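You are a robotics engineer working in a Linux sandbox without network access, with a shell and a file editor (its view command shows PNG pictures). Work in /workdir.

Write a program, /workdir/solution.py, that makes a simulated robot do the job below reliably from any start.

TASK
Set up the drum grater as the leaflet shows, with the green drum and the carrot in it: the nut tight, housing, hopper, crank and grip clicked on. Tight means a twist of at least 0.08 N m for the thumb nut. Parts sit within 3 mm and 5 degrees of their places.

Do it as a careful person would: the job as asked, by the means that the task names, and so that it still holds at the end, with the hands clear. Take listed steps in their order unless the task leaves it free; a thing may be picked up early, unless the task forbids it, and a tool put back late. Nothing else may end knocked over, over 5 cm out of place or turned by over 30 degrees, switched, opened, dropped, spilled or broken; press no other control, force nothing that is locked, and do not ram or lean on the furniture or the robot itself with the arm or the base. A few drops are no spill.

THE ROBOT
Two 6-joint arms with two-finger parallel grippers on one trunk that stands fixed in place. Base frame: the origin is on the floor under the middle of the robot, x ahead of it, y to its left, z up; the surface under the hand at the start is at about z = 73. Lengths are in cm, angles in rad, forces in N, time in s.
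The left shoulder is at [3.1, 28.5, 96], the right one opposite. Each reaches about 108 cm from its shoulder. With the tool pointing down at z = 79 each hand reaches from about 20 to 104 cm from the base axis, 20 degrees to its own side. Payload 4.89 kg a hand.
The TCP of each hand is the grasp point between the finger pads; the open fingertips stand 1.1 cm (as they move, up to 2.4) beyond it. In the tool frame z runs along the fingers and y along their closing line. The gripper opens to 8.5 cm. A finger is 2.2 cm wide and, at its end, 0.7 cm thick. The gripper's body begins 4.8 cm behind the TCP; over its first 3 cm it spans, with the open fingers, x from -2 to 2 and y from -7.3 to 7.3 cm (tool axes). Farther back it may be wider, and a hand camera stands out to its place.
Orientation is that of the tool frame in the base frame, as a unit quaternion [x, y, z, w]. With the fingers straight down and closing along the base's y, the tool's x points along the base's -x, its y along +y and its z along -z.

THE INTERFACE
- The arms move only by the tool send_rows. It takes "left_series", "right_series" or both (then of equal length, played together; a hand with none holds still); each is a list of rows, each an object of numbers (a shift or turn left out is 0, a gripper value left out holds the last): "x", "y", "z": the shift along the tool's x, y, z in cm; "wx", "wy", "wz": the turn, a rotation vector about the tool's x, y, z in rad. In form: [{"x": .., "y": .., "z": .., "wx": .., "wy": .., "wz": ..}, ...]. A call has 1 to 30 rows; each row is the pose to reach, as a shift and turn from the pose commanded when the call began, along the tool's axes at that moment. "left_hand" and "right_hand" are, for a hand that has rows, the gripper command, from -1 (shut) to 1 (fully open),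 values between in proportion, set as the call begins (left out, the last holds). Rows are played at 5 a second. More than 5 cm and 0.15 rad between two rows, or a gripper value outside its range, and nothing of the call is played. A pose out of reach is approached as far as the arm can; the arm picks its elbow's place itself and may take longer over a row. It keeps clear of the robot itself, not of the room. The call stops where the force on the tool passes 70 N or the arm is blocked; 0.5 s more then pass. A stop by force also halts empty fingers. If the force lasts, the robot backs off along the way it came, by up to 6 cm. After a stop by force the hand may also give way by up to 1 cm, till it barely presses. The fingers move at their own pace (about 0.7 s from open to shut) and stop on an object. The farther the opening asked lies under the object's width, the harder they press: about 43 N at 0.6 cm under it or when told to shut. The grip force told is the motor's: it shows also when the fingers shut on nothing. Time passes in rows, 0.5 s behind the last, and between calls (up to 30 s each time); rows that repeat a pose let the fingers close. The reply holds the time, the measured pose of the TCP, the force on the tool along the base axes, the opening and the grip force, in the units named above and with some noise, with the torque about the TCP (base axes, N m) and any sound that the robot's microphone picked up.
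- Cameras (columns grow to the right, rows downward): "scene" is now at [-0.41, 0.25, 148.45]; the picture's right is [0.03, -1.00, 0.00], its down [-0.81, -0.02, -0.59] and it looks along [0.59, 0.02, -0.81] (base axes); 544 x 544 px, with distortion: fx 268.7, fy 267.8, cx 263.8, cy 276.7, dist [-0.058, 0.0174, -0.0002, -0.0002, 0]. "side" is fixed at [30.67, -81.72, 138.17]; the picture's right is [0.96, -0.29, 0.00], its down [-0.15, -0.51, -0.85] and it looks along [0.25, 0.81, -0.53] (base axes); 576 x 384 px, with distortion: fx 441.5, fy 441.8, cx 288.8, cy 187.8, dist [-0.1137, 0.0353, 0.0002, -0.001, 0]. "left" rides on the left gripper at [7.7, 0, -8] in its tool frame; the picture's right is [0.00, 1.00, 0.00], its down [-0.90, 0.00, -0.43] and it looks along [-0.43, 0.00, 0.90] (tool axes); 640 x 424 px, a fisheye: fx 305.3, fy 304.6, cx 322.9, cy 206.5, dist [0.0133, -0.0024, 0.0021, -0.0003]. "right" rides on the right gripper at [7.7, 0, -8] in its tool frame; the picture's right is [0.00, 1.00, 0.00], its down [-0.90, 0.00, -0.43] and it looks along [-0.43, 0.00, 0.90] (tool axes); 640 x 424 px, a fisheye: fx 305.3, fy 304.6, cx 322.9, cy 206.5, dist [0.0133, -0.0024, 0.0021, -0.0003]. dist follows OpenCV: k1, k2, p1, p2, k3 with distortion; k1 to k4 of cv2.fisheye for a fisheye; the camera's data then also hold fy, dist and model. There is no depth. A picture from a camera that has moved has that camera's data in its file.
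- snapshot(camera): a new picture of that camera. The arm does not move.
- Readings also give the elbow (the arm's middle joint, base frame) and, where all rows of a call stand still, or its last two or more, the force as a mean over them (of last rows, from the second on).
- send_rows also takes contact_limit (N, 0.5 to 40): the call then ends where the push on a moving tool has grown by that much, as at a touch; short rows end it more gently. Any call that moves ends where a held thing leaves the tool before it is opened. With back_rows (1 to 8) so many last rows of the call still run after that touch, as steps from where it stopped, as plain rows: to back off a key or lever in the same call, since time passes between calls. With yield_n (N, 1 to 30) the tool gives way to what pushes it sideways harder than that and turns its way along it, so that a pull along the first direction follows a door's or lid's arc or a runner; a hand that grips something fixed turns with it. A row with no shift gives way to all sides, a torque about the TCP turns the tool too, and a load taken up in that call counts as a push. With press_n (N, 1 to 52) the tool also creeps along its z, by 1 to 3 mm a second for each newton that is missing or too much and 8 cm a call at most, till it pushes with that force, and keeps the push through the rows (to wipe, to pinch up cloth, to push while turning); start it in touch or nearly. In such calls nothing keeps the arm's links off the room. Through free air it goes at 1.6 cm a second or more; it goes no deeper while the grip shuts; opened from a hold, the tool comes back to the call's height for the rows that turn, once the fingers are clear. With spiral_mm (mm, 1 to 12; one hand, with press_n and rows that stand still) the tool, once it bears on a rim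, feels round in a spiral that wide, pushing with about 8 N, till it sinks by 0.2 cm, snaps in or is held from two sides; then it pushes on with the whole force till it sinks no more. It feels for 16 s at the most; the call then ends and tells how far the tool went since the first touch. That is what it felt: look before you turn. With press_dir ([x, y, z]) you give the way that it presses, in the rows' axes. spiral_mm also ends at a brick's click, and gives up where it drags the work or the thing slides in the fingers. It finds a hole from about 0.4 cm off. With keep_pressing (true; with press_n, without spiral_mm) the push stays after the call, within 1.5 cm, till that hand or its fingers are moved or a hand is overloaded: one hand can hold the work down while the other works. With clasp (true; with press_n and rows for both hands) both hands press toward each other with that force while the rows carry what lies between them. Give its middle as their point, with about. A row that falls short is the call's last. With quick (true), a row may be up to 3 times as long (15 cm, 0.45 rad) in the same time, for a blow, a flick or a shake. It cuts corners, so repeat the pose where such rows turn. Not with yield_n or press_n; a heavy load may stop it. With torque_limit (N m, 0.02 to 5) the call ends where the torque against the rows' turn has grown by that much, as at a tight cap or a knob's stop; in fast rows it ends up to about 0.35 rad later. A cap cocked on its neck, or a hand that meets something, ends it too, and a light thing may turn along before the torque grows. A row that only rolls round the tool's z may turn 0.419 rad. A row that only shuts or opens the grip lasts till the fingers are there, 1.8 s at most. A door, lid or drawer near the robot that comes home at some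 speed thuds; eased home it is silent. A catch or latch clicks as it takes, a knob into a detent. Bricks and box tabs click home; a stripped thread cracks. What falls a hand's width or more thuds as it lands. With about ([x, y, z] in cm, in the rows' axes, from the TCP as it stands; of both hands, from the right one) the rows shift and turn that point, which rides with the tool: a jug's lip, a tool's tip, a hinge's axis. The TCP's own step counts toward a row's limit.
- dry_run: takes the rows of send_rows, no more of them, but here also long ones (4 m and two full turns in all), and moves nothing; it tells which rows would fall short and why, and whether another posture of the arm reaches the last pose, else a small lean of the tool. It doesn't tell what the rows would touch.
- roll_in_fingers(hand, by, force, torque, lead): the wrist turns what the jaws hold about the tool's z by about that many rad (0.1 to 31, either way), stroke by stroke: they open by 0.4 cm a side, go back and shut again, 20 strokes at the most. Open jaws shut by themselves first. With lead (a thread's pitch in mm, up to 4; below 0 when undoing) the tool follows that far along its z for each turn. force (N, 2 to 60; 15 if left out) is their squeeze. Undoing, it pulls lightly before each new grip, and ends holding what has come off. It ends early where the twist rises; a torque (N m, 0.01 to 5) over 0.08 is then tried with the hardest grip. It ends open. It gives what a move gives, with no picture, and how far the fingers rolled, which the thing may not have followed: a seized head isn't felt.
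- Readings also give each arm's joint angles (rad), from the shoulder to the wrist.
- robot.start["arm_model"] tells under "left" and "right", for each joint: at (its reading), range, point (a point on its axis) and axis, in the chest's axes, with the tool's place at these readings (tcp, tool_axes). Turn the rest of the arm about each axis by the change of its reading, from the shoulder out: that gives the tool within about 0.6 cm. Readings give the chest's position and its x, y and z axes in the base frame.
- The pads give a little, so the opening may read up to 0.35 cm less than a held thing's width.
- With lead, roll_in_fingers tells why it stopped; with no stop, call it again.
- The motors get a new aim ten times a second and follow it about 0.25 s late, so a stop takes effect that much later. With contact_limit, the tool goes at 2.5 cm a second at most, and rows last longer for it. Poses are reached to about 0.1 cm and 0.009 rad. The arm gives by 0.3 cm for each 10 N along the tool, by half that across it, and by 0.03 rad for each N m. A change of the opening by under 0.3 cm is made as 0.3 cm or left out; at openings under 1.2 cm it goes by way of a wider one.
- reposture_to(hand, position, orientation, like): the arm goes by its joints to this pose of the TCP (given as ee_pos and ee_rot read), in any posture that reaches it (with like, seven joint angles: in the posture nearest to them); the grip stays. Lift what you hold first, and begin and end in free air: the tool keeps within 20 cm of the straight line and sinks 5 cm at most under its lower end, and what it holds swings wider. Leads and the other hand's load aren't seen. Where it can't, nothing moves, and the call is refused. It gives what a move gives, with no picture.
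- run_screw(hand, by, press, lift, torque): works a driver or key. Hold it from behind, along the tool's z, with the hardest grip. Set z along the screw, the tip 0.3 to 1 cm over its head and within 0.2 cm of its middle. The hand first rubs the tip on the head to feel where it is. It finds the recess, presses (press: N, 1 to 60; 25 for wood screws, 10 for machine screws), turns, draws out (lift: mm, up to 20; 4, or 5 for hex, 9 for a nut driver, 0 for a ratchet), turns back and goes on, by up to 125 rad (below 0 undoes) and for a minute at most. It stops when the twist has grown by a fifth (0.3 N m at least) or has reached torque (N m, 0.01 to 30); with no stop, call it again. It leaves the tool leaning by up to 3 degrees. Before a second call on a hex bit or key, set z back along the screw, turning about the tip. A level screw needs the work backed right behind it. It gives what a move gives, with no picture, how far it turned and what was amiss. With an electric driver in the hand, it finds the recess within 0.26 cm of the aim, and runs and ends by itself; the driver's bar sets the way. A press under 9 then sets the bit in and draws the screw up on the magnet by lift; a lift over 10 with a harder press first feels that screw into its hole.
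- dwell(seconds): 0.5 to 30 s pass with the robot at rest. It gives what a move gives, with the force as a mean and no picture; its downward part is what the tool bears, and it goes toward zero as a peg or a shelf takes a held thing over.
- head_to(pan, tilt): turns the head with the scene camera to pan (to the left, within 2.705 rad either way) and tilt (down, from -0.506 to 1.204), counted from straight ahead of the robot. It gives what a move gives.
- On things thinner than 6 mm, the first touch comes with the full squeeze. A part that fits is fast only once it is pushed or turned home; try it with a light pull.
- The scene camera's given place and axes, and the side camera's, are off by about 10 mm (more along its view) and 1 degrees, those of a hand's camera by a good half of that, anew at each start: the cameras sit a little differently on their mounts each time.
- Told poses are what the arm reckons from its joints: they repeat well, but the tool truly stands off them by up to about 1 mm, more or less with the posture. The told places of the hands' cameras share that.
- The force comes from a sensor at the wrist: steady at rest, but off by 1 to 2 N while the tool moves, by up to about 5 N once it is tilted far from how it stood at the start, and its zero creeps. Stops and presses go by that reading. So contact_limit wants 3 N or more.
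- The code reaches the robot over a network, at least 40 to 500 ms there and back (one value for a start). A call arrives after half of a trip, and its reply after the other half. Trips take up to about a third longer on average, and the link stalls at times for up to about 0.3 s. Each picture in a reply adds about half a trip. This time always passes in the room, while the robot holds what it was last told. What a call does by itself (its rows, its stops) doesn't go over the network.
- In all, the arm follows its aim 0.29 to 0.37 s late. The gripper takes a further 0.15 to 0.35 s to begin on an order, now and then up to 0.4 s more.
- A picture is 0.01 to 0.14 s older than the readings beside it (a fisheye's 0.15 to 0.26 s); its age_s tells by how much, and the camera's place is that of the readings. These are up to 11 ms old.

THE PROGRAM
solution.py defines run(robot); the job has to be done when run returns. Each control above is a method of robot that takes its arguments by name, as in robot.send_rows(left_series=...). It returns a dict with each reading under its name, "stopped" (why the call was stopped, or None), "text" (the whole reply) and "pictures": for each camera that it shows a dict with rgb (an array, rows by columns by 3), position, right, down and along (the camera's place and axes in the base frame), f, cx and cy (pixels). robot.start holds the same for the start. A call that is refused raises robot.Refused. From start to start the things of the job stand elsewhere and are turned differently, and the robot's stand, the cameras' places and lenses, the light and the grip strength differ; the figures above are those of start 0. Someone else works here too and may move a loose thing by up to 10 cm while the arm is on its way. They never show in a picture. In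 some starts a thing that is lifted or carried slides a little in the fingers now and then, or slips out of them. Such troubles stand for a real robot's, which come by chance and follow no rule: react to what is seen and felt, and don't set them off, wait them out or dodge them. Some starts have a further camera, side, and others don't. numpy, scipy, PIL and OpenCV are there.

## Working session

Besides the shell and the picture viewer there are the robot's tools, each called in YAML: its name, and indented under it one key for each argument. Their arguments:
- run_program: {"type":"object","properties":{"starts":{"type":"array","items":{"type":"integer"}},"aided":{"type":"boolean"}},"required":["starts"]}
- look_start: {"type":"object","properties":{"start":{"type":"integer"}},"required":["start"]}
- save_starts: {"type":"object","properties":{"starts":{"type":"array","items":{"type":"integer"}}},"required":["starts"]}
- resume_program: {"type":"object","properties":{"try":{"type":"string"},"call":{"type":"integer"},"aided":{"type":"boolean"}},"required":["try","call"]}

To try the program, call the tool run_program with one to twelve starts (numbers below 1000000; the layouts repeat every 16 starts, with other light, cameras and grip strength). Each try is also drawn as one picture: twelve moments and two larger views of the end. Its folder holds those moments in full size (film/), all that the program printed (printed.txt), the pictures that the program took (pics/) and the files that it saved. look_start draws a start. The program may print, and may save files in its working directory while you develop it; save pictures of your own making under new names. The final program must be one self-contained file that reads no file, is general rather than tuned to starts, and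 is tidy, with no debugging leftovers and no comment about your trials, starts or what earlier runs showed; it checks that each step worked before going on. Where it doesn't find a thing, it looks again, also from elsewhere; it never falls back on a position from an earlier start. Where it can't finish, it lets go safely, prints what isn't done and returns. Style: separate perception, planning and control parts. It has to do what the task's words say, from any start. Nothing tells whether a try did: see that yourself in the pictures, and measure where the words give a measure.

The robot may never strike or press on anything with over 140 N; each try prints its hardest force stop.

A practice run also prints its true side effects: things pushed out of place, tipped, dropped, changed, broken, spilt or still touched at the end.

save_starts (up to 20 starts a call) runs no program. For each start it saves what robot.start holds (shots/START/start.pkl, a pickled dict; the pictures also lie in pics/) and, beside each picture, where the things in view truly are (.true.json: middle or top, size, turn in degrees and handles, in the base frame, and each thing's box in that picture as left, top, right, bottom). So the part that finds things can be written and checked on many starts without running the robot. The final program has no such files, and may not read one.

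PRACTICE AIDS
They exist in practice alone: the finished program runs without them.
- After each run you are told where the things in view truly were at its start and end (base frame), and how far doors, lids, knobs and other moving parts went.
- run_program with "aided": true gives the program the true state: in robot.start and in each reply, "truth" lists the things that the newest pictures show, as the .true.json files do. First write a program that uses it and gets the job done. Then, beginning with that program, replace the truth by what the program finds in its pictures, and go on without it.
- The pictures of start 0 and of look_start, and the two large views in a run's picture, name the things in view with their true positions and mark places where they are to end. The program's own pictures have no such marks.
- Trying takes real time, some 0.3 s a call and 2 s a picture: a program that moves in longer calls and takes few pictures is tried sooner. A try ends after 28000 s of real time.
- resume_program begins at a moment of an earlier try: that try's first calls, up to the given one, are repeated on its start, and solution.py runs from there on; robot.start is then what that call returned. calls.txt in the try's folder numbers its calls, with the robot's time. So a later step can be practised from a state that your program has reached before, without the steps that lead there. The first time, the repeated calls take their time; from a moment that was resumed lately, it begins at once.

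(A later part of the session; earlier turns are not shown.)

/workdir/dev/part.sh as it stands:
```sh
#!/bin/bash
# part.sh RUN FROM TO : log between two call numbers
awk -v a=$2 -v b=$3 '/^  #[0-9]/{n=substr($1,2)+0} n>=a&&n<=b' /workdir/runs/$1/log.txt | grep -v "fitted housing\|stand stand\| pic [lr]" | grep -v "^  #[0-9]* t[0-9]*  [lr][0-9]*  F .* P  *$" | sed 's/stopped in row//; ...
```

View /workdir/runs/027_start101/film.png

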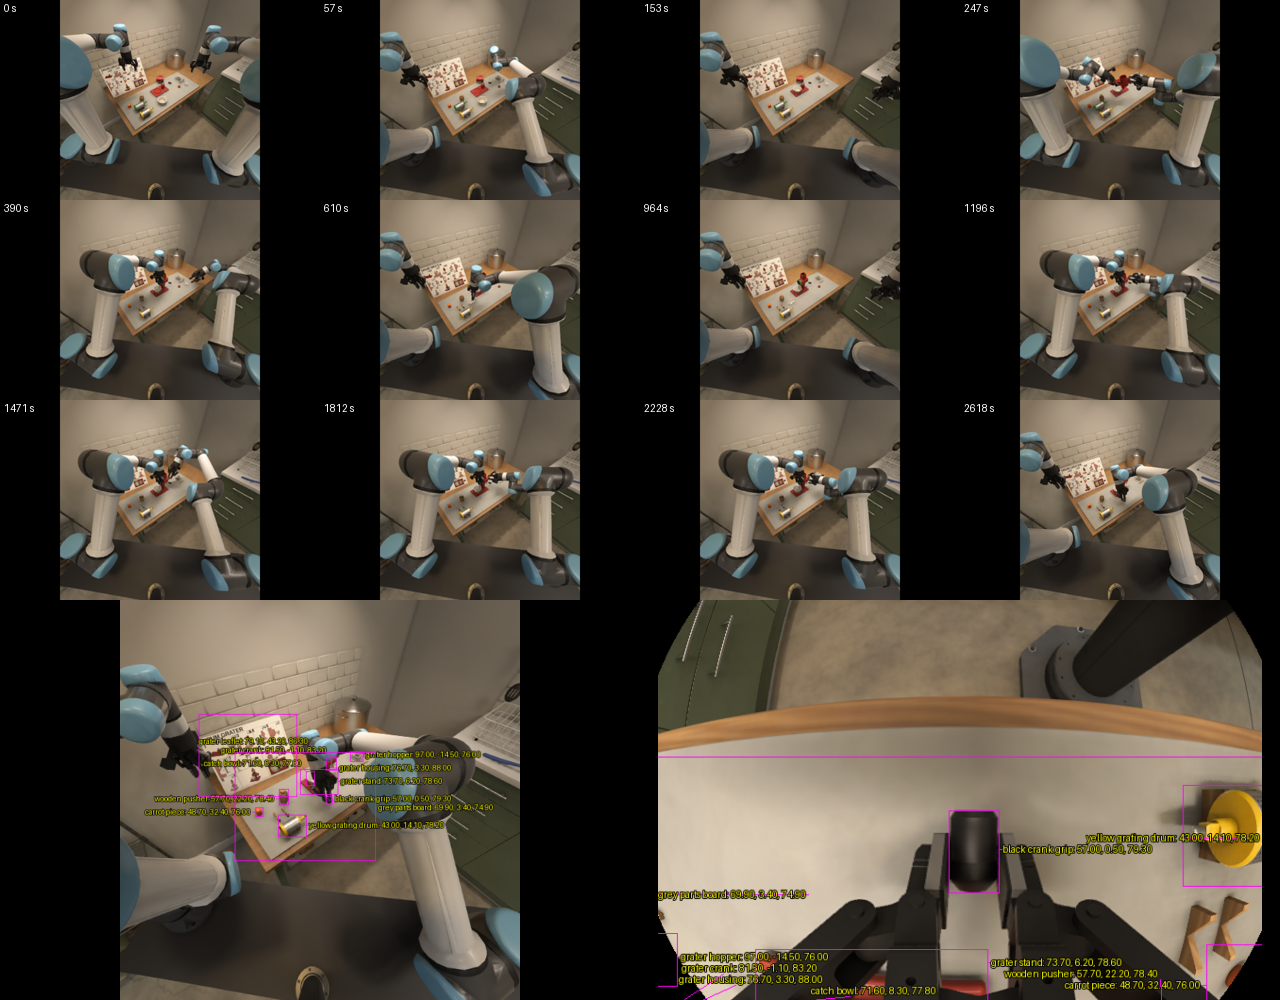

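```bash
cd /workdir; dev/part.sh 027_start101 140 215 220
```

```text
 seated drum im40 q 0.46 moved [-0. 0.07 -0.05] [0.2 0.1 0.1] at [-5.82 0.03 12.17]
 SEATED drum True [0.12 0.01 0.48]
== bush after call 143 real 599 cpu 64
 examine bush im42 q 0.81 moved [-0.01 0.01 -0.09] [ 0.2 -0.3 -0. ] at [ 26.97 -11.18 -0.06]
 #148 t390 r9 right_hand=0.27 F [-4.2 3.1 -0.3] M [-0.28 -0.4 -0.01] gap 5.450 P [ 30.85 -13.64 6.84] LF [-0.4 0.1 -0.7] [-0. -0.01 0.01] 
 confirm bush im44 q 0.71 moved [ 0.01 0.01 -0.03] [0. 0. 0.] at [ 26.98 -11.16 -0.09]
 #151 t395 r9 cl=8 F [-4.5 2.6 -0.3] M [-0.2 -0.44 -0.05] gap 5.450 P [ 27.82 -11.69 3.17] LF [-0.3 0.1 -0.2] [-0.02 -0.01 0.01] 
 #152 t397 r2 right_hand=-1.0 F [-4.2 3.1 0.5] M [-0.28 -0.43 -0.02] gap 3.190 P [ 27.84 -11.69 3.18] LF [-0.4 0.2 -0.4] [-0.01 -0.01 0.01] 
 #153 t400 r9 cl=7 F [-3.8 3.3 -0.5] M [-0.27 -0.35 0.01] gap 3.190 P [ 27.83 -11.7 7.14] LF [-0.3 0.3 -0.3] [-0.02 -0.01 0.01] 
 held bush im45 q 0.69 moved [-0.01 0.01 0.02] [0.2 0.3 0. ] at [ 26.99 -11.14 3.89]
 picked bush right tilt 45 w 3.180 open 5.380
 #155 t402 l4 F [-0.4 0.4 -0.3] M [-0.04 -0.01 0.01] gap 5.640 P [-6.04 -0.08 12.82] 
 #156 t404 l4 F [-0.2 0.1 -0.9] M [-0. -0. 0.02] gap 5.640 P [-5.95 -0.08 12.85] 
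 #157 t406 l4 F [-0.4 0. -0.7] M [ 0.01 -0.02 0.02] gap 5.640 P [-5.95 -0.08 12.84] 
 #158 t408 l4 F [-3.5 0.1 0.1] M [-0.02 -0.09 0.07] gap 5.640 P [-5.89 -0.03 12.82] 
 held bush im46 q 0.55 moved [-0.11 -0.02 -0. ] [-0. -0.1 0.2] at [11.95 0.05 12.13]
 fitted drum im47 q 0.47 moved [ 0. -0.01 -0.01] [ 0.9 0.1 -0.1] at [-5.73 -0.04 12.11]
 held bush im48 q 0.55 moved [-0.02 0. 0. ] [-0. -0.1 -0. ] at [ 9.07 -0.04 12.08]
 fitted drum im49 q 0.44 moved [-0. 0. 0.] [0.2 0. 0. ] at [-5.76 -0.01 12.12]
 #165 t422 r7 cl=5 F [-4.9 4. -0.3] M [-0.25 -0.45 -0.12] gap 3.120 P [ 8.72 -0.78 12.79] LF [-3.4 -0.4 -0.1] [-0.02 -0.08 0.02] 
 #166 t426 r22 cl=5 F [-5.2 4. -1. ] M [-0.17 -0.41 -0.18] gap 3.120 P [ 7.08 -0.72 12.79] LF [-1.1 0.4 -0.2] [-0.09 -0.05 0.03] 16 (right): TOUCH 
 advanced bush short 0.608
 #167 t428 r4 press_n=1.0 F [-6.2 4.1 -0.1] M [-0.24 -0.4 -0.11] gap 3.120 P [ 6.71 -0.71 12.79] LF [-0.6 0.6 0.1] [-0.1 -0.06 -0. ] {'heard': 'pop'}
 slid in bush True short 0.232
 #168 t430 r2 right_hand=0.12 F [-5. 3.5 0.2] M [-0.25 -0.4 -0.05] gap 4.800 P [ 6.72 -0.71 12.8 ] LF [-1.1 0.7 -0.8] [-0.05 -0.01 -0.01] {'heard': 'snap'}
 fitted drum im50 q 0.25 moved [ 0. -0.03 -0.03] [-0.1 0.1 -0.1] at [-5.7 0.02 12.08]
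 seated bush im51 q 0.74 moved [ 0.35 -0.09 -0.08] [0. 2.6 0.4] at [ 3.67 -0.1 12.05]
 SEATED bush True [0.52 0.04 2.65]
 #174 t443 l2 left_hand=0.76 F [-0.6 -0.1 0.5] M [ 0.02 -0.09 0.01] gap 7.560 P [-5.89 -0.1 12.77] 
 #178 t454 l7 left_hand=-0.22 F [-0.6 0.1 0.4] M [ 0. -0.11 0.01] gap 3.290 P [-0.57 0.03 28.08] {'heard': 'pop'}
 #181 t459 l8 cl=5 F [-0.5 -0.6 -0. ] M [ 0.1 -0.08 0.02] gap 3.290 P [-0.37 -0.02 23.13] 
 #183 t463 l18 cl=3.5 F [-0.1 -0.4 1.3] M [ 0.04 -0.04 0.02] gap 3.290 P [-0.37 -0.05 22.97] 8 (left): TOUCH 
 #184 t465 l4 press_n=18.2 F [-1.7 -1. 18.5] M [-0. 0.1 0.03] gap 3.410 P [-0.37 -0.07 22.92] 
 #185 t467 l4 press_n=22.7 F [-3.2 -0.5 22. ] M [-0.01 0.05 0.01] gap 3.410 P [-0.34 -0.01 22.83] {'heard': 'snap'}
 #186 t470 l4 press_n=27.2 F [-3.7 -1.6 27.3] M [0.08 0.11 0.02] gap 3.070 P [-0.39 -0.07 22.86] 
 #187 t472 l4 press_n=31.7 F [-4.3 -1.8 32.7] M [0.03 0.16 0. ] gap 3.070 P [-0.39 -0.07 22.86] 
 #188 t474 l4 press_n=36.2 F [-4.7 -2. 36.5] M [0.03 0.18 0.02] gap 3.070 P [-0.39 -0.07 22.85] 
 #189 t475 l4 press_n=1.7 F [0.3 0.4 2.7] M [ 0.19 -0.15 0.02] gap 2.930 P [-0.37 -0.05 22.89] 
 CLICK housing False grip force 0.600 0.100
 #190 t476 l5 F [-0.8 -0.6 -0.3] M [ 0.1 -0.14 0.01] gap 3.310 P 1 (left): the held thing left the tool 
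 #191 t478 l4 F [-0.1 -0.4 -0.3] M [ 0.08 -0.02 -0. ] gap 3.310 P [-0.38 -0.07 27.9 ] 
 PRESSED HOME housing False
 seated housing im53 q 0.73 moved [-0.01 0. -0. ] [-0.3 -0.1 -0.2] at [-0.46 0.03 12.18]
== crank after call 196 real 838 cpu 67
 #197 t496 r7 right_hand=-0.22 F [ 0.1 0. -0.1] M [ 0.02 0.01 -0.02] gap 3.290 P [-0.47 0.07 28.15] 
 #199 t498 r4 F [-0.4 0.6 0. ] M [-0.08 -0.05 -0. ] gap 3.290 P [-0.47 0.08 25.04] 
 #200 t501 r8 cl=5 F [-0.5 0.5 -0.3] M [-0.06 -0.06 0.01] gap 3.290 P [-0.46 0.05 23.21] 
 #202 t506 r18 cl=3.5 F [-0.5 0.5 0.8] M [-0.04 -0.1 -0.01] gap 3.290 P [-0.45 0.06 22.85] 11 (right): TOUCH 
 #203 t508 r4 press_n=18.0 F [-0.7 -1.1 17.3] M [-0.16 -0.05 -0.01] gap 3.360 P [-0.46 0.05 22.83] 
 #204 t510 r4 press_n=22.5 F [-0.8 -1.8 22.6] M [-0.2 -0. -0.01] gap 3.410 P [-0.46 0.05 22.82] 
 #205 t511 r4 press_n=27.0 F [-1. -2.3 29. ] M [-0.28 0.03 -0.02] gap 3.120 P [-0.48 0.03 22.85] 
 #206 t513 r4 press_n=31.5 F [-0.8 -2.5 31.6] M [-0.26 0.02 -0.01] gap 3.120 P [-0.48 0.03 22.85] 
 #207 t515 r4 press_n=36.0 F [-0.6 -2.6 36.6] M [-0.34 0.08 0. ] gap 3.120 P [-0.48 0.03 22.85] 
 #208 t517 r4 press_n=1.5 F [-0.3 0.6 0.1] M [-0.06 -0.04 -0.01] gap 3.360 P [-0.46 0.05 22.86] 4 (right): the held thing left the tool 
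 CLICK housing False grip force 0.100 0.100
 PRESSED HOME housing False
 seated housing im55 q 0.73 moved [-0. 0. 0.01] [-0.2 0. -0. ] at [-0.51 0.03 12.15]
```

```bash
cd /workdir; cat src/60_control.py; cat src/46_transfer.py
```

```text
# ---------------------------------------------------------------- control

class Setback(Exception):
    """Something went otherwise than planned; the step may be tried again."""


GIVE = 0.03   # how far in cm an arm gives for each newton


class Body:
    """Drives the arms and keeps the world's record of them up to date."""

    def __init__(self, robot, world):
        self.robot, self.world = robot, world
        self.mounts = {hand: Mount() for hand in HANDS}
        self.reading = dict(robot.start)
        self.zeros = {hand: np.zeros((2, 3)) for hand in HANDS}
        self.clicked = False   # whether a part was heard to click on since the last taring
        self.popped = False    # whether the housing's clip was heard to come undone since it was last pressed on
        self.undone = False    # whether it has stayed silent since, so that the next click may be its own
        self.note(robot.start)

    def listen(self, reply):
        for sound in re.findall('pop|snap', str(reply.get('heard'))):
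            self.clicked = self.clicked or sound == 'snap' and not self.undone
            self.undone = sound == 'pop'
            self.popped = self.popped or self.undone
        return reply

    def note(self, reply):
        self.reading.update(self.listen(reply))
        for hand in HANDS:
            self.world.joints[hand] = np.array(self.reading[hand + '_joint angles'])[[0, 1, 3, 4, 5, 6]]
            self.world.gaps[hand] = float(self.reading[hand + '_finger_gap'])
            self.world.tools[hand] = pose(Rotation.from_quat(self.reading[hand + '_ee_rot']).as_matrix(),
                                          self.reading[hand + '_ee_pos'])
        return reply

    def tool(self, hand):
        return self.world.tools[hand]

    def wrench(self, hand):
        """The force on a tool and the torque about its TCP, counted from the last taring."""
        return np.array([self.reading[hand + '_force'], self.reading[hand + '_wrist_torque']], float) - self.zeros[hand]

    def zero(self, hand):
        """Takes what a hand felt last for no load."""
        self.zeros[hand] += self.wrench(hand)

    def tare(self, hand):
        """Rests to learn what a hand feels without a load, and begins to listen anew."""
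        self.rest(hand, 3)
        self.zero(hand)
        self.clicked = False

    def twist(self, hand, axis, point):
        """The torque in N m that a hand feels about an axis through a point."""
        force, torque = self.wrench(hand)
        return float((torque + np.cross(self.tool(hand)[:3, 3] - point, force) / 100) @ axis)

    def play_together(self, series, **options):
        """Sends each hand's tool poses as rows; gives the reason if the robot stopped."""
        for first in range(0, max(map(len, series.values())), 30):
            for hand, poses in series.items():
                steps = inverse(self.tool(hand)) @ poses[first:first + 30]
                options[hand + '_series'] = [dict(zip(('x', 'y', 'z', 'wx', 'wy', 'wz'), map(float, [*T[:3, 3], *rotation_vector(T)])))
                                             for T in steps]
            try:
                reply = self.note(self.robot.send_rows(**options))
            except self.robot.Refused as refusal:
                raise Setback(f'a move was refused: {refusal}') from refusal
            if reply['stopped']:
                return reply['stopped']
        return None

    def play(self, hand, poses, opening=None, **options):
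        if opening is not None:
            options[hand + '_hand'] = float(np.clip(2 * opening / WIDEST - 1, -1, 1))
        return self.play_together({hand: poses}, **options)

    def line(self, hand, goal, pace=3.0, about=(0, 0, 0), **options):
        """Moves a point of the tool straight to where it is at the goal, by so many cm a row."""
        here = self.tool(hand)
        about = np.asarray(about, float)
        step = offset(here, goal, about)
        distance, angle = apart(here, goal)
        count = max(1, int(np.ceil(max(distance / pace, angle / min(0.13, 0.06 * pace)))))
        return self.play(hand, [shift(k * step[:3]) @ turn(k * step[3:], carry(here, about)) @ here
                                for k in np.minimum(1, np.arange(1, count + 2) / count)], **options)

    def back_off(self, hand, distance):
        """Draws an empty hand back along its fingers."""
        goal = self.tool(hand) @ shift(0, 0, -distance)
        if 'left the tool' in (self.line(hand, goal, 1.5) or ''):
            self.line(hand, goal, 1.5)

    def rest(self, hand, rows=1, opening=None, **options):
        """Stands still, for the fingers to move or for a steady force reading."""
        return self.play(hand, [self.tool(hand)] * rows, opening, **options)

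    def travel(self, hand, goal, opening=None, margin=1.2):
        """Takes the tool, and what it holds, to a pose by a free path."""
        world, arm = self.world, self.world.arms[hand]
        end = arm.solve(goal)[0]
        if np.isnan(end).any():
            raise Setback('out of reach')
        space, gap, load = Space(world, hand), max(world.gaps[hand], opening or 0), world.held[hand]
        path = plan_path(space, world.joints[hand], end, gap, load, margin)
        if path is None and space.clearance(world.joints[hand], gap, load)[0] < 0.6:
            self.line(hand, roomiest_way(space, self.tool(hand), world.gaps[hand], load), 0.5, contact_limit=6)
            path = plan_path(space, world.joints[hand], end, gap, load, margin)
        if path is None:
            world.balked.append((hand, goal))
            raise Setback('no free path')
        q = np.concatenate([joint_line(arm, a, b) for a, b in zip([world.joints[hand]] + path, path)] + [[end]])
        stopped = self.play(hand, arm.forward(q)[0], opening)
        if stopped:
            raise Setback(stopped)
        distance, angle = apart(self.tool(hand), goal)
        if distance > 0.25 or angle > 0.012:
            self.line(hand, goal)
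            distance, angle = apart(self.tool(hand), goal)
        if distance > 1.0 or angle > 0.06:
            world.balked.append((hand, goal))
            raise Setback('the arm fell short')
        self.zero(hand)

    def park(self, hand):
        """Takes an empty hand to its own side, out of the other's way."""
        if not self.world.busy(hand) and apart(self.tool(hand), PARKED[hand])[0] > 2:
            self.travel(hand, PARKED[hand])

    def pressing(self, hand, way, force):
        """The options of a call in which a hand keeps pushing along a direction, allowing for what it reads unloaded."""
        reading = float(np.clip(force - self.zeros[hand][0] @ way, 1, 52))
        return dict(press_n=reading, press_dir=[float(c) for c in way @ self.tool(hand)[:3, :3]])

    def eased(self, hand, way):
        """The tool's pose, shifted so that it gives way to the force across a direction."""
        force = self.wrench(hand)[0]
        return shift(np.clip(GIVE * (force - way * (force @ way)), -0.2, 0.2)) @ self.tool(hand)

    def press(self, hand, way, force, rows=5, **options):
        """Pushes along a direction with a set force."""
        return self.play(hand, [self.tool(hand)] * rows, **self.pressing(hand, way, force), **options)

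    def touch(self, hand, way, distance):
        """Creeps along a direction until the tool meets something; tells whether it did."""
        return bool(self.line(hand, shift(way * distance) @ self.tool(hand), 0.06, contact_limit=3.5))

    def load(self, forces):
        """Shifts the hands by as much as their arms give in coming to push with these forces; gives the least of their pushes."""
        series = {}
        for hand, force in forces.items():
            missing, along = force + self.wrench(hand)[0], self.tool(hand)[:3, 2]
            step = GIVE / 2 * (missing + along * (missing @ along))
            series[hand] = [shift(share * step) @ self.tool(hand) for share in (0.5, 1, 1, 1)]
        self.play_together(series)
        return min(-self.wrench(hand)[0] @ unit(force) for hand, force in forces.items())

    def clasp(self, way, force):
        """Pushes with the right hand along a way and with the left one against it; gives the lesser push."""
        return self.load({'left': -force * way, 'right': force * way})

    def lean(self, hand, way):
        """Steps along a way until the hand just bears on something."""
        for _ in range(12):
            if self.load({hand: 3.2 * way}) > 1.8:
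                return

    def holds_together(self, way):
        """Tries with a light pull whether what the right hand has put on along a way is fast on what the left one holds."""
        pull = 0.0
        for _ in range(8):
            pull = self.clasp(-way, max(0, pull) + 2.5)
            if pull > 3:
                break
        for _ in range(2):
            self.clasp(way, 0.5)
        return pull > 3

    def picture(self, hand):
        reply = self.listen(self.robot.snapshot(camera=hand))
        view = View(reply['pictures'][hand], self.mounts[hand], round(self.world.gaps[hand], 1))
        if self.world.board is not None:
            view.balance(board_points(self.world.board))
        return view


class Seat:
    """The place of a part: on which other part, where on it, and how it goes there.

    The part moves along its own z axis, in the given sense, and overlaps its base over the last 'lead' cm.
    It may have to click in, or be let go some cm above its place."""

    def __init__(self, base, at, lead, sense=-1, clicks=False, drop=0.0, play=0.35, hands=HANDS):
        self.base, self.at, self.lead, self.sense = base, at, lead, sense
        self.clicks, self.drop, self.play, self.hands = clicks, drop, play, hands
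        self.backed = base in ('drum', 'crank')   # the left hand has to steady the drum for it

    def home(self, world):
        base = world.where(self.base)
        if self.base == 'drum':
            base = nearest_twin('drum', base, SEATS['drum'].home(world))
        return base @ self.at

    def release(self, world):
        """The pose at which the fingers let the part go."""
        return self.home(world) @ shift(0, 0, self.drop)

    def way(self, world):
        return self.sense * self.home(world)[:3, 2]

    def miss(self, world, T):
        """How far a pose is from home: short of it along the way, to the side, and in tilt."""
        local = inverse(self.home(world)) @ T
        return -self.sense * local[2, 3], np.hypot(*local[:2, 3]), angle_between(local[:3, 2], Z)

    def begun(self, world, T):
        """Whether a part at this pose is at least partly in its seat."""
        if self.base not in world.fitted:
            return False
        short, aside, tilt = self.miss(world, T)
        return -0.8 < short < self.lead + self.drop and aside < 0.7 and tilt < 15 * DEG


SEATS = {   # in the leaflet's order
    'bowl': Seat('stand', shift(-7.48, 0, PLATE_TOP), 0.5),
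    'housing': Seat('stand', HOUSING_ON_STAND, 1.95, clicks=True),
    'drum': Seat('housing', pose(axes(X, -Z), (-5.2, 0, 0)), 11.6, sense=1, hands=('left',)),
    'bush': Seat('drum', shift(0, 0, 8.85), 3.95, play=0.85, hands=('right',)),
    'crank': Seat('drum', shift(0, 0, 10.6), 2.2, clicks=True, hands=('right',)),
    'nut': Seat('drum', shift(0, 0, 11.8), 1.0, hands=('right',)),
    'grip': Seat('crank', shift(6.4, 0, 0.75), 2.05, clicks=True, hands=('right',)),
    'hopper': Seat('housing', shift(0, 0, 7.04), 1.2, clicks=True),
    'carrot': Seat('housing', shift(0, 0, 2.6), 2.7, drop=5.4, play=0.7),
    'pusher': Seat('housing', shift(0, 0, 6.18), 4.45, play=0.7),
}
BACK_OFF = 5.0    # how far the open hand stands back before and after a hold
STANDOFF = 2.0    # how far a part stands before its base when it is lined up


def seated_pose(world, name):
    """The pose of a part exactly in its seat, turned there as it is now as far as the seat allows."""
    home, T = SEATS[name].home(world), world.poses[name]
    return home @ turn(Z * roll_to(home, T)) if name in ('drum', 'crank') else nearest_twin(name, home, T)


def true_up(world):
    """Takes the fitted parts to lie exactly in their seats, so that plans do not hang on errors of measurement."""
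    for name in world.fitted[1:]:
        world.move(name, seated_pose(world, name))


class Hold:
    """A grasp at one place: the tool's pose there, how wide the fingers may open, and the way that leads the part there."""

    def __init__(self, hand, grasp, tool, opening, part, way=-Z):
        self.hand, self.grasp, self.tool, self.opening, self.part, self.way = hand, grasp, tool, opening, part, way

    def moved_with(self, name, T):
        """The tool's pose for the same hold on the part at a slightly different pose."""
        return nearest_twin(name, T, self.part) @ inverse(self.part) @ self.tool


class Site:
    """All holds of one hand on a part at one pose, by grasp and by twin, with their costs.

    A hold's clearance is checked only when a plan asks for that hold."""

    def __init__(self, space, name, T, way=-Z, travel=4.0, grasps=None, slacks=(2.2, 1.4, 0.9), upright=0.7):
        self.space, self.T, self.way, self.travel, self.slacks = space, T, way, travel, slacks
        self.grasps = grasps or grasps_of(name)
        self.tools = T @ twins(name) @ np.array([g.tool for g in self.grasps])[:, None]
        q = space.arm.solve(self.tools)
        cost = strain(q) + 0.04 * np.abs(q - space.world.joints[space.hand]).sum(axis=1)
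        self.cost = cost.reshape(self.tools.shape[:2]) + upright * (1 + self.tools[..., 2, 2])
        for tools, grasp, cost in zip(self.tools, self.grasps, self.cost):
            lowest = (tools[:, 2, :3] @ gripper_corners(round(grasp.width, 1)).T).min(axis=1) + tools[:, 2, 3]
            cost[np.isnan(cost) | (tools[:, 2, 2] > 0.12) | (lowest < space.world.level - BOARD_THICK)] = np.inf
        for hand, tool in space.world.balked:
            near = np.linalg.norm(self.tools[..., :3, 3] - tool[:3, 3], axis=2) < BACK_OFF + 2
            self.cost += 1.5 * (hand == space.hand) * near * (np.sum(self.tools[..., :3, :3] * tool[:3, :3], axis=(2, 3)) > 2.85)
        self.openings = np.full(self.cost.shape, np.nan)

    def check(self, g):
        """Checks the cheapest hold with a grasp; tells whether that had been done before."""
        if np.isnan(self.openings[g]).all():
            self.cost[g, self.space.fingers_blocked(self.tools[g], self.grasps[g].width)] = np.inf
        k = self.cost[g].argmin()
        if not np.isnan(self.openings[g, k]):
            return True
        if np.isinf(self.cost[g, k]):
            return False
        grasp, G = self.grasps[g], self.tools[g, k]
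        drawn = [shift(-self.way * d) @ G for d in np.linspace(0, self.travel, 2 + int(self.travel / 3))]
        closed = self.space.along([drawn], grasp.width)[0][0]
        options = [(np.inf, 0.0)]
        for slack in self.slacks if closed > 0.05 else ():
            room = self.space.along([[G @ shift(0, 0, -d) for d in (0, BACK_OFF / 2, BACK_OFF)]], grasp.opening(slack))[0][0]
            if room > 0.05:
                options.append((0.4 * (self.slacks[0] - slack) + tightness(min(room, closed)), grasp.opening(slack)))
            if room >= min(0.6, closed):
                break
        extra, self.openings[g, k] = min(options)
        self.cost[g, k] += extra
        return False

    def hold(self, g):
        k = self.cost[g].argmin()
        return Hold(self.space.hand, self.grasps[g], self.tools[g, k], self.openings[g, k], self.T, self.way)

    def holds(self):
        """(cost, hold) for the free holds, the cheapest first; of grasps that are much alike only the best."""
        extra = np.array([grasp.cost for grasp in self.grasps])
        while np.isfinite((self.cost.min(axis=1) + extra).min()):
            g = (self.cost.min(axis=1) + extra).argmin()
            if self.check(g):
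                yield self.cost[g].min() + extra[g], self.hold(g)
                extra[[self.grasps[g].resembles(grasp) for grasp in self.grasps]] = np.inf

    def best(self):
        """The cheapest free hold, or None."""
        return next(self.holds(), (np.inf, None))[1]


def seat_site(space, name, grasps=None, at=None):
    """The holds that bring a part into its seat, or that take it at a pose in which it is there already."""
    seat, world = SEATS[name], space.world
    T, travel = (seat.release(world), seat.lead + STANDOFF) if at is None else (at, 0.0)
    site = Site(space, name, T, seat.way(world), travel, grasps, (1.6, 1.0, 0.5), 0.2)
    drawn_back = strain(space.arm.solve(shift(-site.way * (travel + 1.5)) @ site.tools))
    site.cost += np.nan_to_num(drawn_back, nan=3.0).reshape(site.cost.shape) / 2
    if name == 'nut':   # the farther the hand can turn it, the better
        reach = np.isfinite(site.cost).mean(axis=1)
        site.cost += (np.array([2.0 * (g.tilt > 5) for g in site.grasps]) + 0.8 / (reach + 0.01) - 0.8)[:, None]
    if name == 'crank':   # it clicks on only under a push through its hub
        site.cost[[g.width < 1.5 for g in site.grasps]] = np.inf
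    return site


def steadying_hold(world):
    """The left hand's hold on the drum in the housing."""
    world = copy.copy(world)
    world.held, world.joints = dict.fromkeys(HANDS), {hand: world.arms[hand].solve(PARKED[hand])[0] for hand in HANDS}
    return seat_site(Space(world, 'left', ['drum']), 'drum', at=SEATS['drum'].home(world)).best()


def seat_space(world, hand, name):
    """The room that a hand has at a part's seat, where the other one has made way or steadies the drum."""
    hold = SEATS[name].backed and not world.steadying and steadying_hold(world)
    if hold:
        world = world.posed(hold)
        world.steadying = True
    return Space(world, hand, [name], making_way=True)


def push_hold(world, name):
    """The best of pushes_on for a part in its seat, as a hold."""
    without, slacks = (['crank', 'grip'], (2.0, 1.5)) if name == 'grip' else ([name], (0.0,))
    options = []
    for hand in HANDS:
        if not world.busy(hand):
            space = Space(world, hand, without, making_way=True)
            site = Site(space, name, seated_pose(world, name), travel=0.0, grasps=pushes_on(name), slacks=slacks, upright=0.2)
            site.cost[site.tools[..., 2, 0] < -0.1] += 1.0   # better with the camera on top
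            options += itertools.islice(site.holds(), 1)
    return min(options, key=lambda option: option[0], default=(np.inf, None))[1]


def resting_poses(world, name, ups=None):
    """(cost, pose) for ways to set a part down, at the roomiest place on each third of the board."""
    shape, poses = SHAPES[name], []
    ups = ups or RESTS[name][:SAFE_RESTS.get(name, 3)]
    tree = cKDTree(np.concatenate([carry(T, thing.skin)[:, :2] for thing, T in world.things([name])]))
    spots = board_points(world.board)
    room = np.minimum(np.minimum(tree.query(spots[:, :2])[0], 1 - world.off_board(spots)), 10)
    merit = room - 0.05 * np.hypot(spots[:, 0] - 55, spots[:, 1])
    spots = [spots[third[merit[third].argmax()]] for third in np.array_split(np.arange(len(spots)), 3)]
    for spot, (rank, up) in itertools.product(spots, enumerate(ups)):
        level = turn(swing(up, Z) if up[2] > -0.999 else X * np.pi)
        for a in np.arange(0, 2 * np.pi / (shape.folds if abs(up[2]) > 0.999 else 1), np.pi / 4):
            R = (turn(Z * a) @ level)[:3, :3]
            rise = -((shape.corners - shape.centre) @ R[2]).min()
            T = pose(R, spot + Z * rise - R @ shape.centre)
            outline = carry(T, shape.corners)
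            if tree.query(outline[:, :2])[0].min() > 1.5 and world.off_board(outline).max() < -0.5:
                poses.append((0.6 * min(rank, 2), T))
    return poses


def resting_hold(space, name, grasp):
    """The best hold for setting down a part that is held with a grasp, if need be just as it hangs, or None."""
    level = [T for _, T in sorted(resting_poses(space.world, name), key=lambda rest: rest[0])]
    hanging = [shift(0, 0, 0.8) @ T for _, T in resting_poses(space.world, name, [-grasp.tool[:3, 2]])]
    for T in level + hanging:
        hold = Site(space, name, T, grasps=[grasp]).best()
        if hold:
            return hold
    return None


def free_turn(space, tool, axis, centre, opening):
    """How far back and how far on the open hand can turn about an axis, as two angles."""
    ends = []
    for sense in (-1, 1):
        angles = sense * np.arange(0, 5.6, 0.1)
        q = space.arm.solve([turn(axis * a, centre) @ tool for a in angles])
        fine = (np.abs(np.diff(q, axis=0)).max(axis=1) < 0.35) & (space.clearance(q[1:], opening) > 0.02) & (q[1:, 2] > 0.3)
        ends.append(angles[np.append(fine, False).argmin()])
    return max(ends[0], ends[1] - 5.6), ends[1]


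SAFE_RESTS = {'bowl': 1, 'housing': 4, 'drum': 1, 'bush': 2, 'crank': 1, 'nut': 2}
SET_DOWN_COST, HANDOVER_COST = 3.0, 4.0
FACING = {'left': -65 * DEG, 'right': 65 * DEG}   # the headings with which the hands face each other


def showing_poses(world, hand):
    """Tool poses in which a hand holds a part out to the other one, over the free front of the board."""
    spot = carry(world.board, np.array([-4.0, -14.0, 24.0]))
    return [pose(axes(slanted(FACING[hand], slant * DEG), X), spot) @ turn(Z * roll * DEG)
            for slant, roll in itertools.product((45, 75, 10), (0, 90, 180, 270))]


def plan_handover(world, name, giver, grasp):
    """How the other hand can take a part over for its seat: (cost, the giver's hold, the taker's hold), or None."""
    taker, opening = other(giver), grasp.opening(1.0)
    afterwards = copy.copy(world)
    afterwards.held, afterwards.steadying = dict.fromkeys(HANDS), False
    seating = seat_site(seat_space(afterwards, taker, name), name)
    wanted = [Grasp(hold.grasp.tool, hold.grasp.width, hold.grasp.tilt, cost) for cost, hold in itertools.islice(seating.holds(), 6)]
    options = []
    for tool in showing_poses(world, giver):
        effort = strain(world.arms[giver].solve(tool))[0]
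        if not wanted or not effort < 1.0:
            continue
        show = Hold(giver, grasp, tool, opening, tool @ inverse(grasp.tool))
        site = Site(Space(world.posed(show), taker, [name]), name, show.part, travel=0.0, grasps=wanted, slacks=(1.6, 1.0), upright=0.2)
        site.cost[site.tools[..., :3, 2] @ tool[:3, 2] > 0.35] = np.inf
        cost, take = next(site.holds(), (np.inf, None))
        if take:
            away = [[tool @ shift(0, 0, -d) for d in (0, BACK_OFF / 2, BACK_OFF)]]
            room = Space(world.posed(take), giver, [name]).along(away, opening)[0][0]
            if room > 0.2:
                options.append((cost + effort + tightness(room), show, take))
    return min(options, key=lambda option: option[0], default=None)


class Routes:
    """The ways in which a part can get from where it lies to its seat: directly, by setting it down, or from hand to hand.

    A place is (cost of stopping there, {hand: site}). Costs start as hopeful guesses and are checked as routes use them."""

    def __init__(self, world, name):
        self.world, self.name = world, name
        self.spaces = {hand: Space(world, hand, [name], making_way=True) for hand in HANDS if not world.busy(hand)}
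        self.grasp_costs = np.array([g.cost for g in grasps_of(name)])
        self.places = [self.place(0, world.poses[name], -lifting_way(world, name)),
                       (0, {hand: seat_site(seat_space(world, hand, name), name) for hand in SEATS[name].hands})]
        self.givers = [other(hand) for hand in SEATS[name].hands if other(hand) in self.spaces]
        self.handovers, self.handed_from = {}, {}

    def place(self, stop, T, way=-Z):
        return stop, {hand: Site(space, self.name, T, way) for hand, space in self.spaces.items()}

    def add_stops(self):
        self.places += [self.place(SET_DOWN_COST + extra, T) for extra, T in resting_poses(self.world, self.name)]

    def handover(self, giver, grasp):
        if (giver, grasp) not in self.handovers:
            self.handovers[giver, grasp] = plan_handover(self.world, self.name, giver, grasp) if len(self.handovers) < 16 else None
        return self.handovers[giver, grasp]

    def check_handover(self, i):
        """Finds the hold by which to take the part from a place in order to hand it over."""
        options = [(np.inf, None)]
        for giver in self.givers:
            for cost, hold in itertools.islice(self.places[i][1][giver].holds(), 5):
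                if self.handover(giver, hold.grasp):
                    options.append((cost + HANDOVER_COST + self.handover(giver, hold.grasp)[0], hold))
                    break
        self.handed_from[i] = min(options, key=lambda option: option[0])

    def cheapest(self):
        """The cheapest route's cost and its first move: the hold to take the part by, and where to leave it.

        That is a hold to set it down by, 'seat' or 'other hand'."""
        while True:
            costs = np.array([[sites[hand].cost.min(axis=1) if hand in sites else self.grasp_costs + np.inf for hand in HANDS]
                              for _, sites in self.places])
            takes = costs + self.grasp_costs
            moves = takes.reshape(len(costs), 1, -1) + costs.reshape(len(costs), -1)
            lengths = moves.min(axis=2) + [stop for stop, _ in self.places]
            handed = takes[:, [hand in self.givers for hand in HANDS]].min(axis=(1, 2), initial=np.inf) + HANDOVER_COST + 1
            for i, (cost, _) in self.handed_from.items():
                handed[i] = cost
            by_hand = handed < lengths[:, 1]
            lengths[by_hand, 1] = handed[by_hand]
            totals, before = dijkstra(np.where(np.isfinite(lengths), lengths + 1e-6, 0), indices=0, return_predecessors=True)
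            if not np.isfinite(totals[1]):
                return np.inf, None, None
            checked, to = True, 1
            while to:
                i = before[to]
                if to == 1 and by_hand[i]:
                    if i not in self.handed_from:
                        checked = False
                        self.check_handover(i)
                    move = self.handed_from[i][1], 'other hand'
                else:
                    hand, g = divmod(moves[i, to].argmin(), len(self.grasp_costs))
                    take, leave = (self.places[k][1][HANDS[hand]] for k in (i, to))
                    checked = all([take.check(g), leave.check(g), checked])
                    move = take.hold(g), 'seat' if to == 1 else leave.hold(g)
                to = i
            if checked:
                return totals[1], *move


def plan_transfer(world, name):
    """The cost of bringing a loose part to its seat, the hold to take it by, and where to leave it."""
    routes = Routes(world, name)
    plan = routes.cheapest()
    if plan[0] > SET_DOWN_COST + 2 and any(site.best() for site in routes.places[0][1].values()):
        routes.add_stops()
        plan = routes.cheapest()
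    return plan
```

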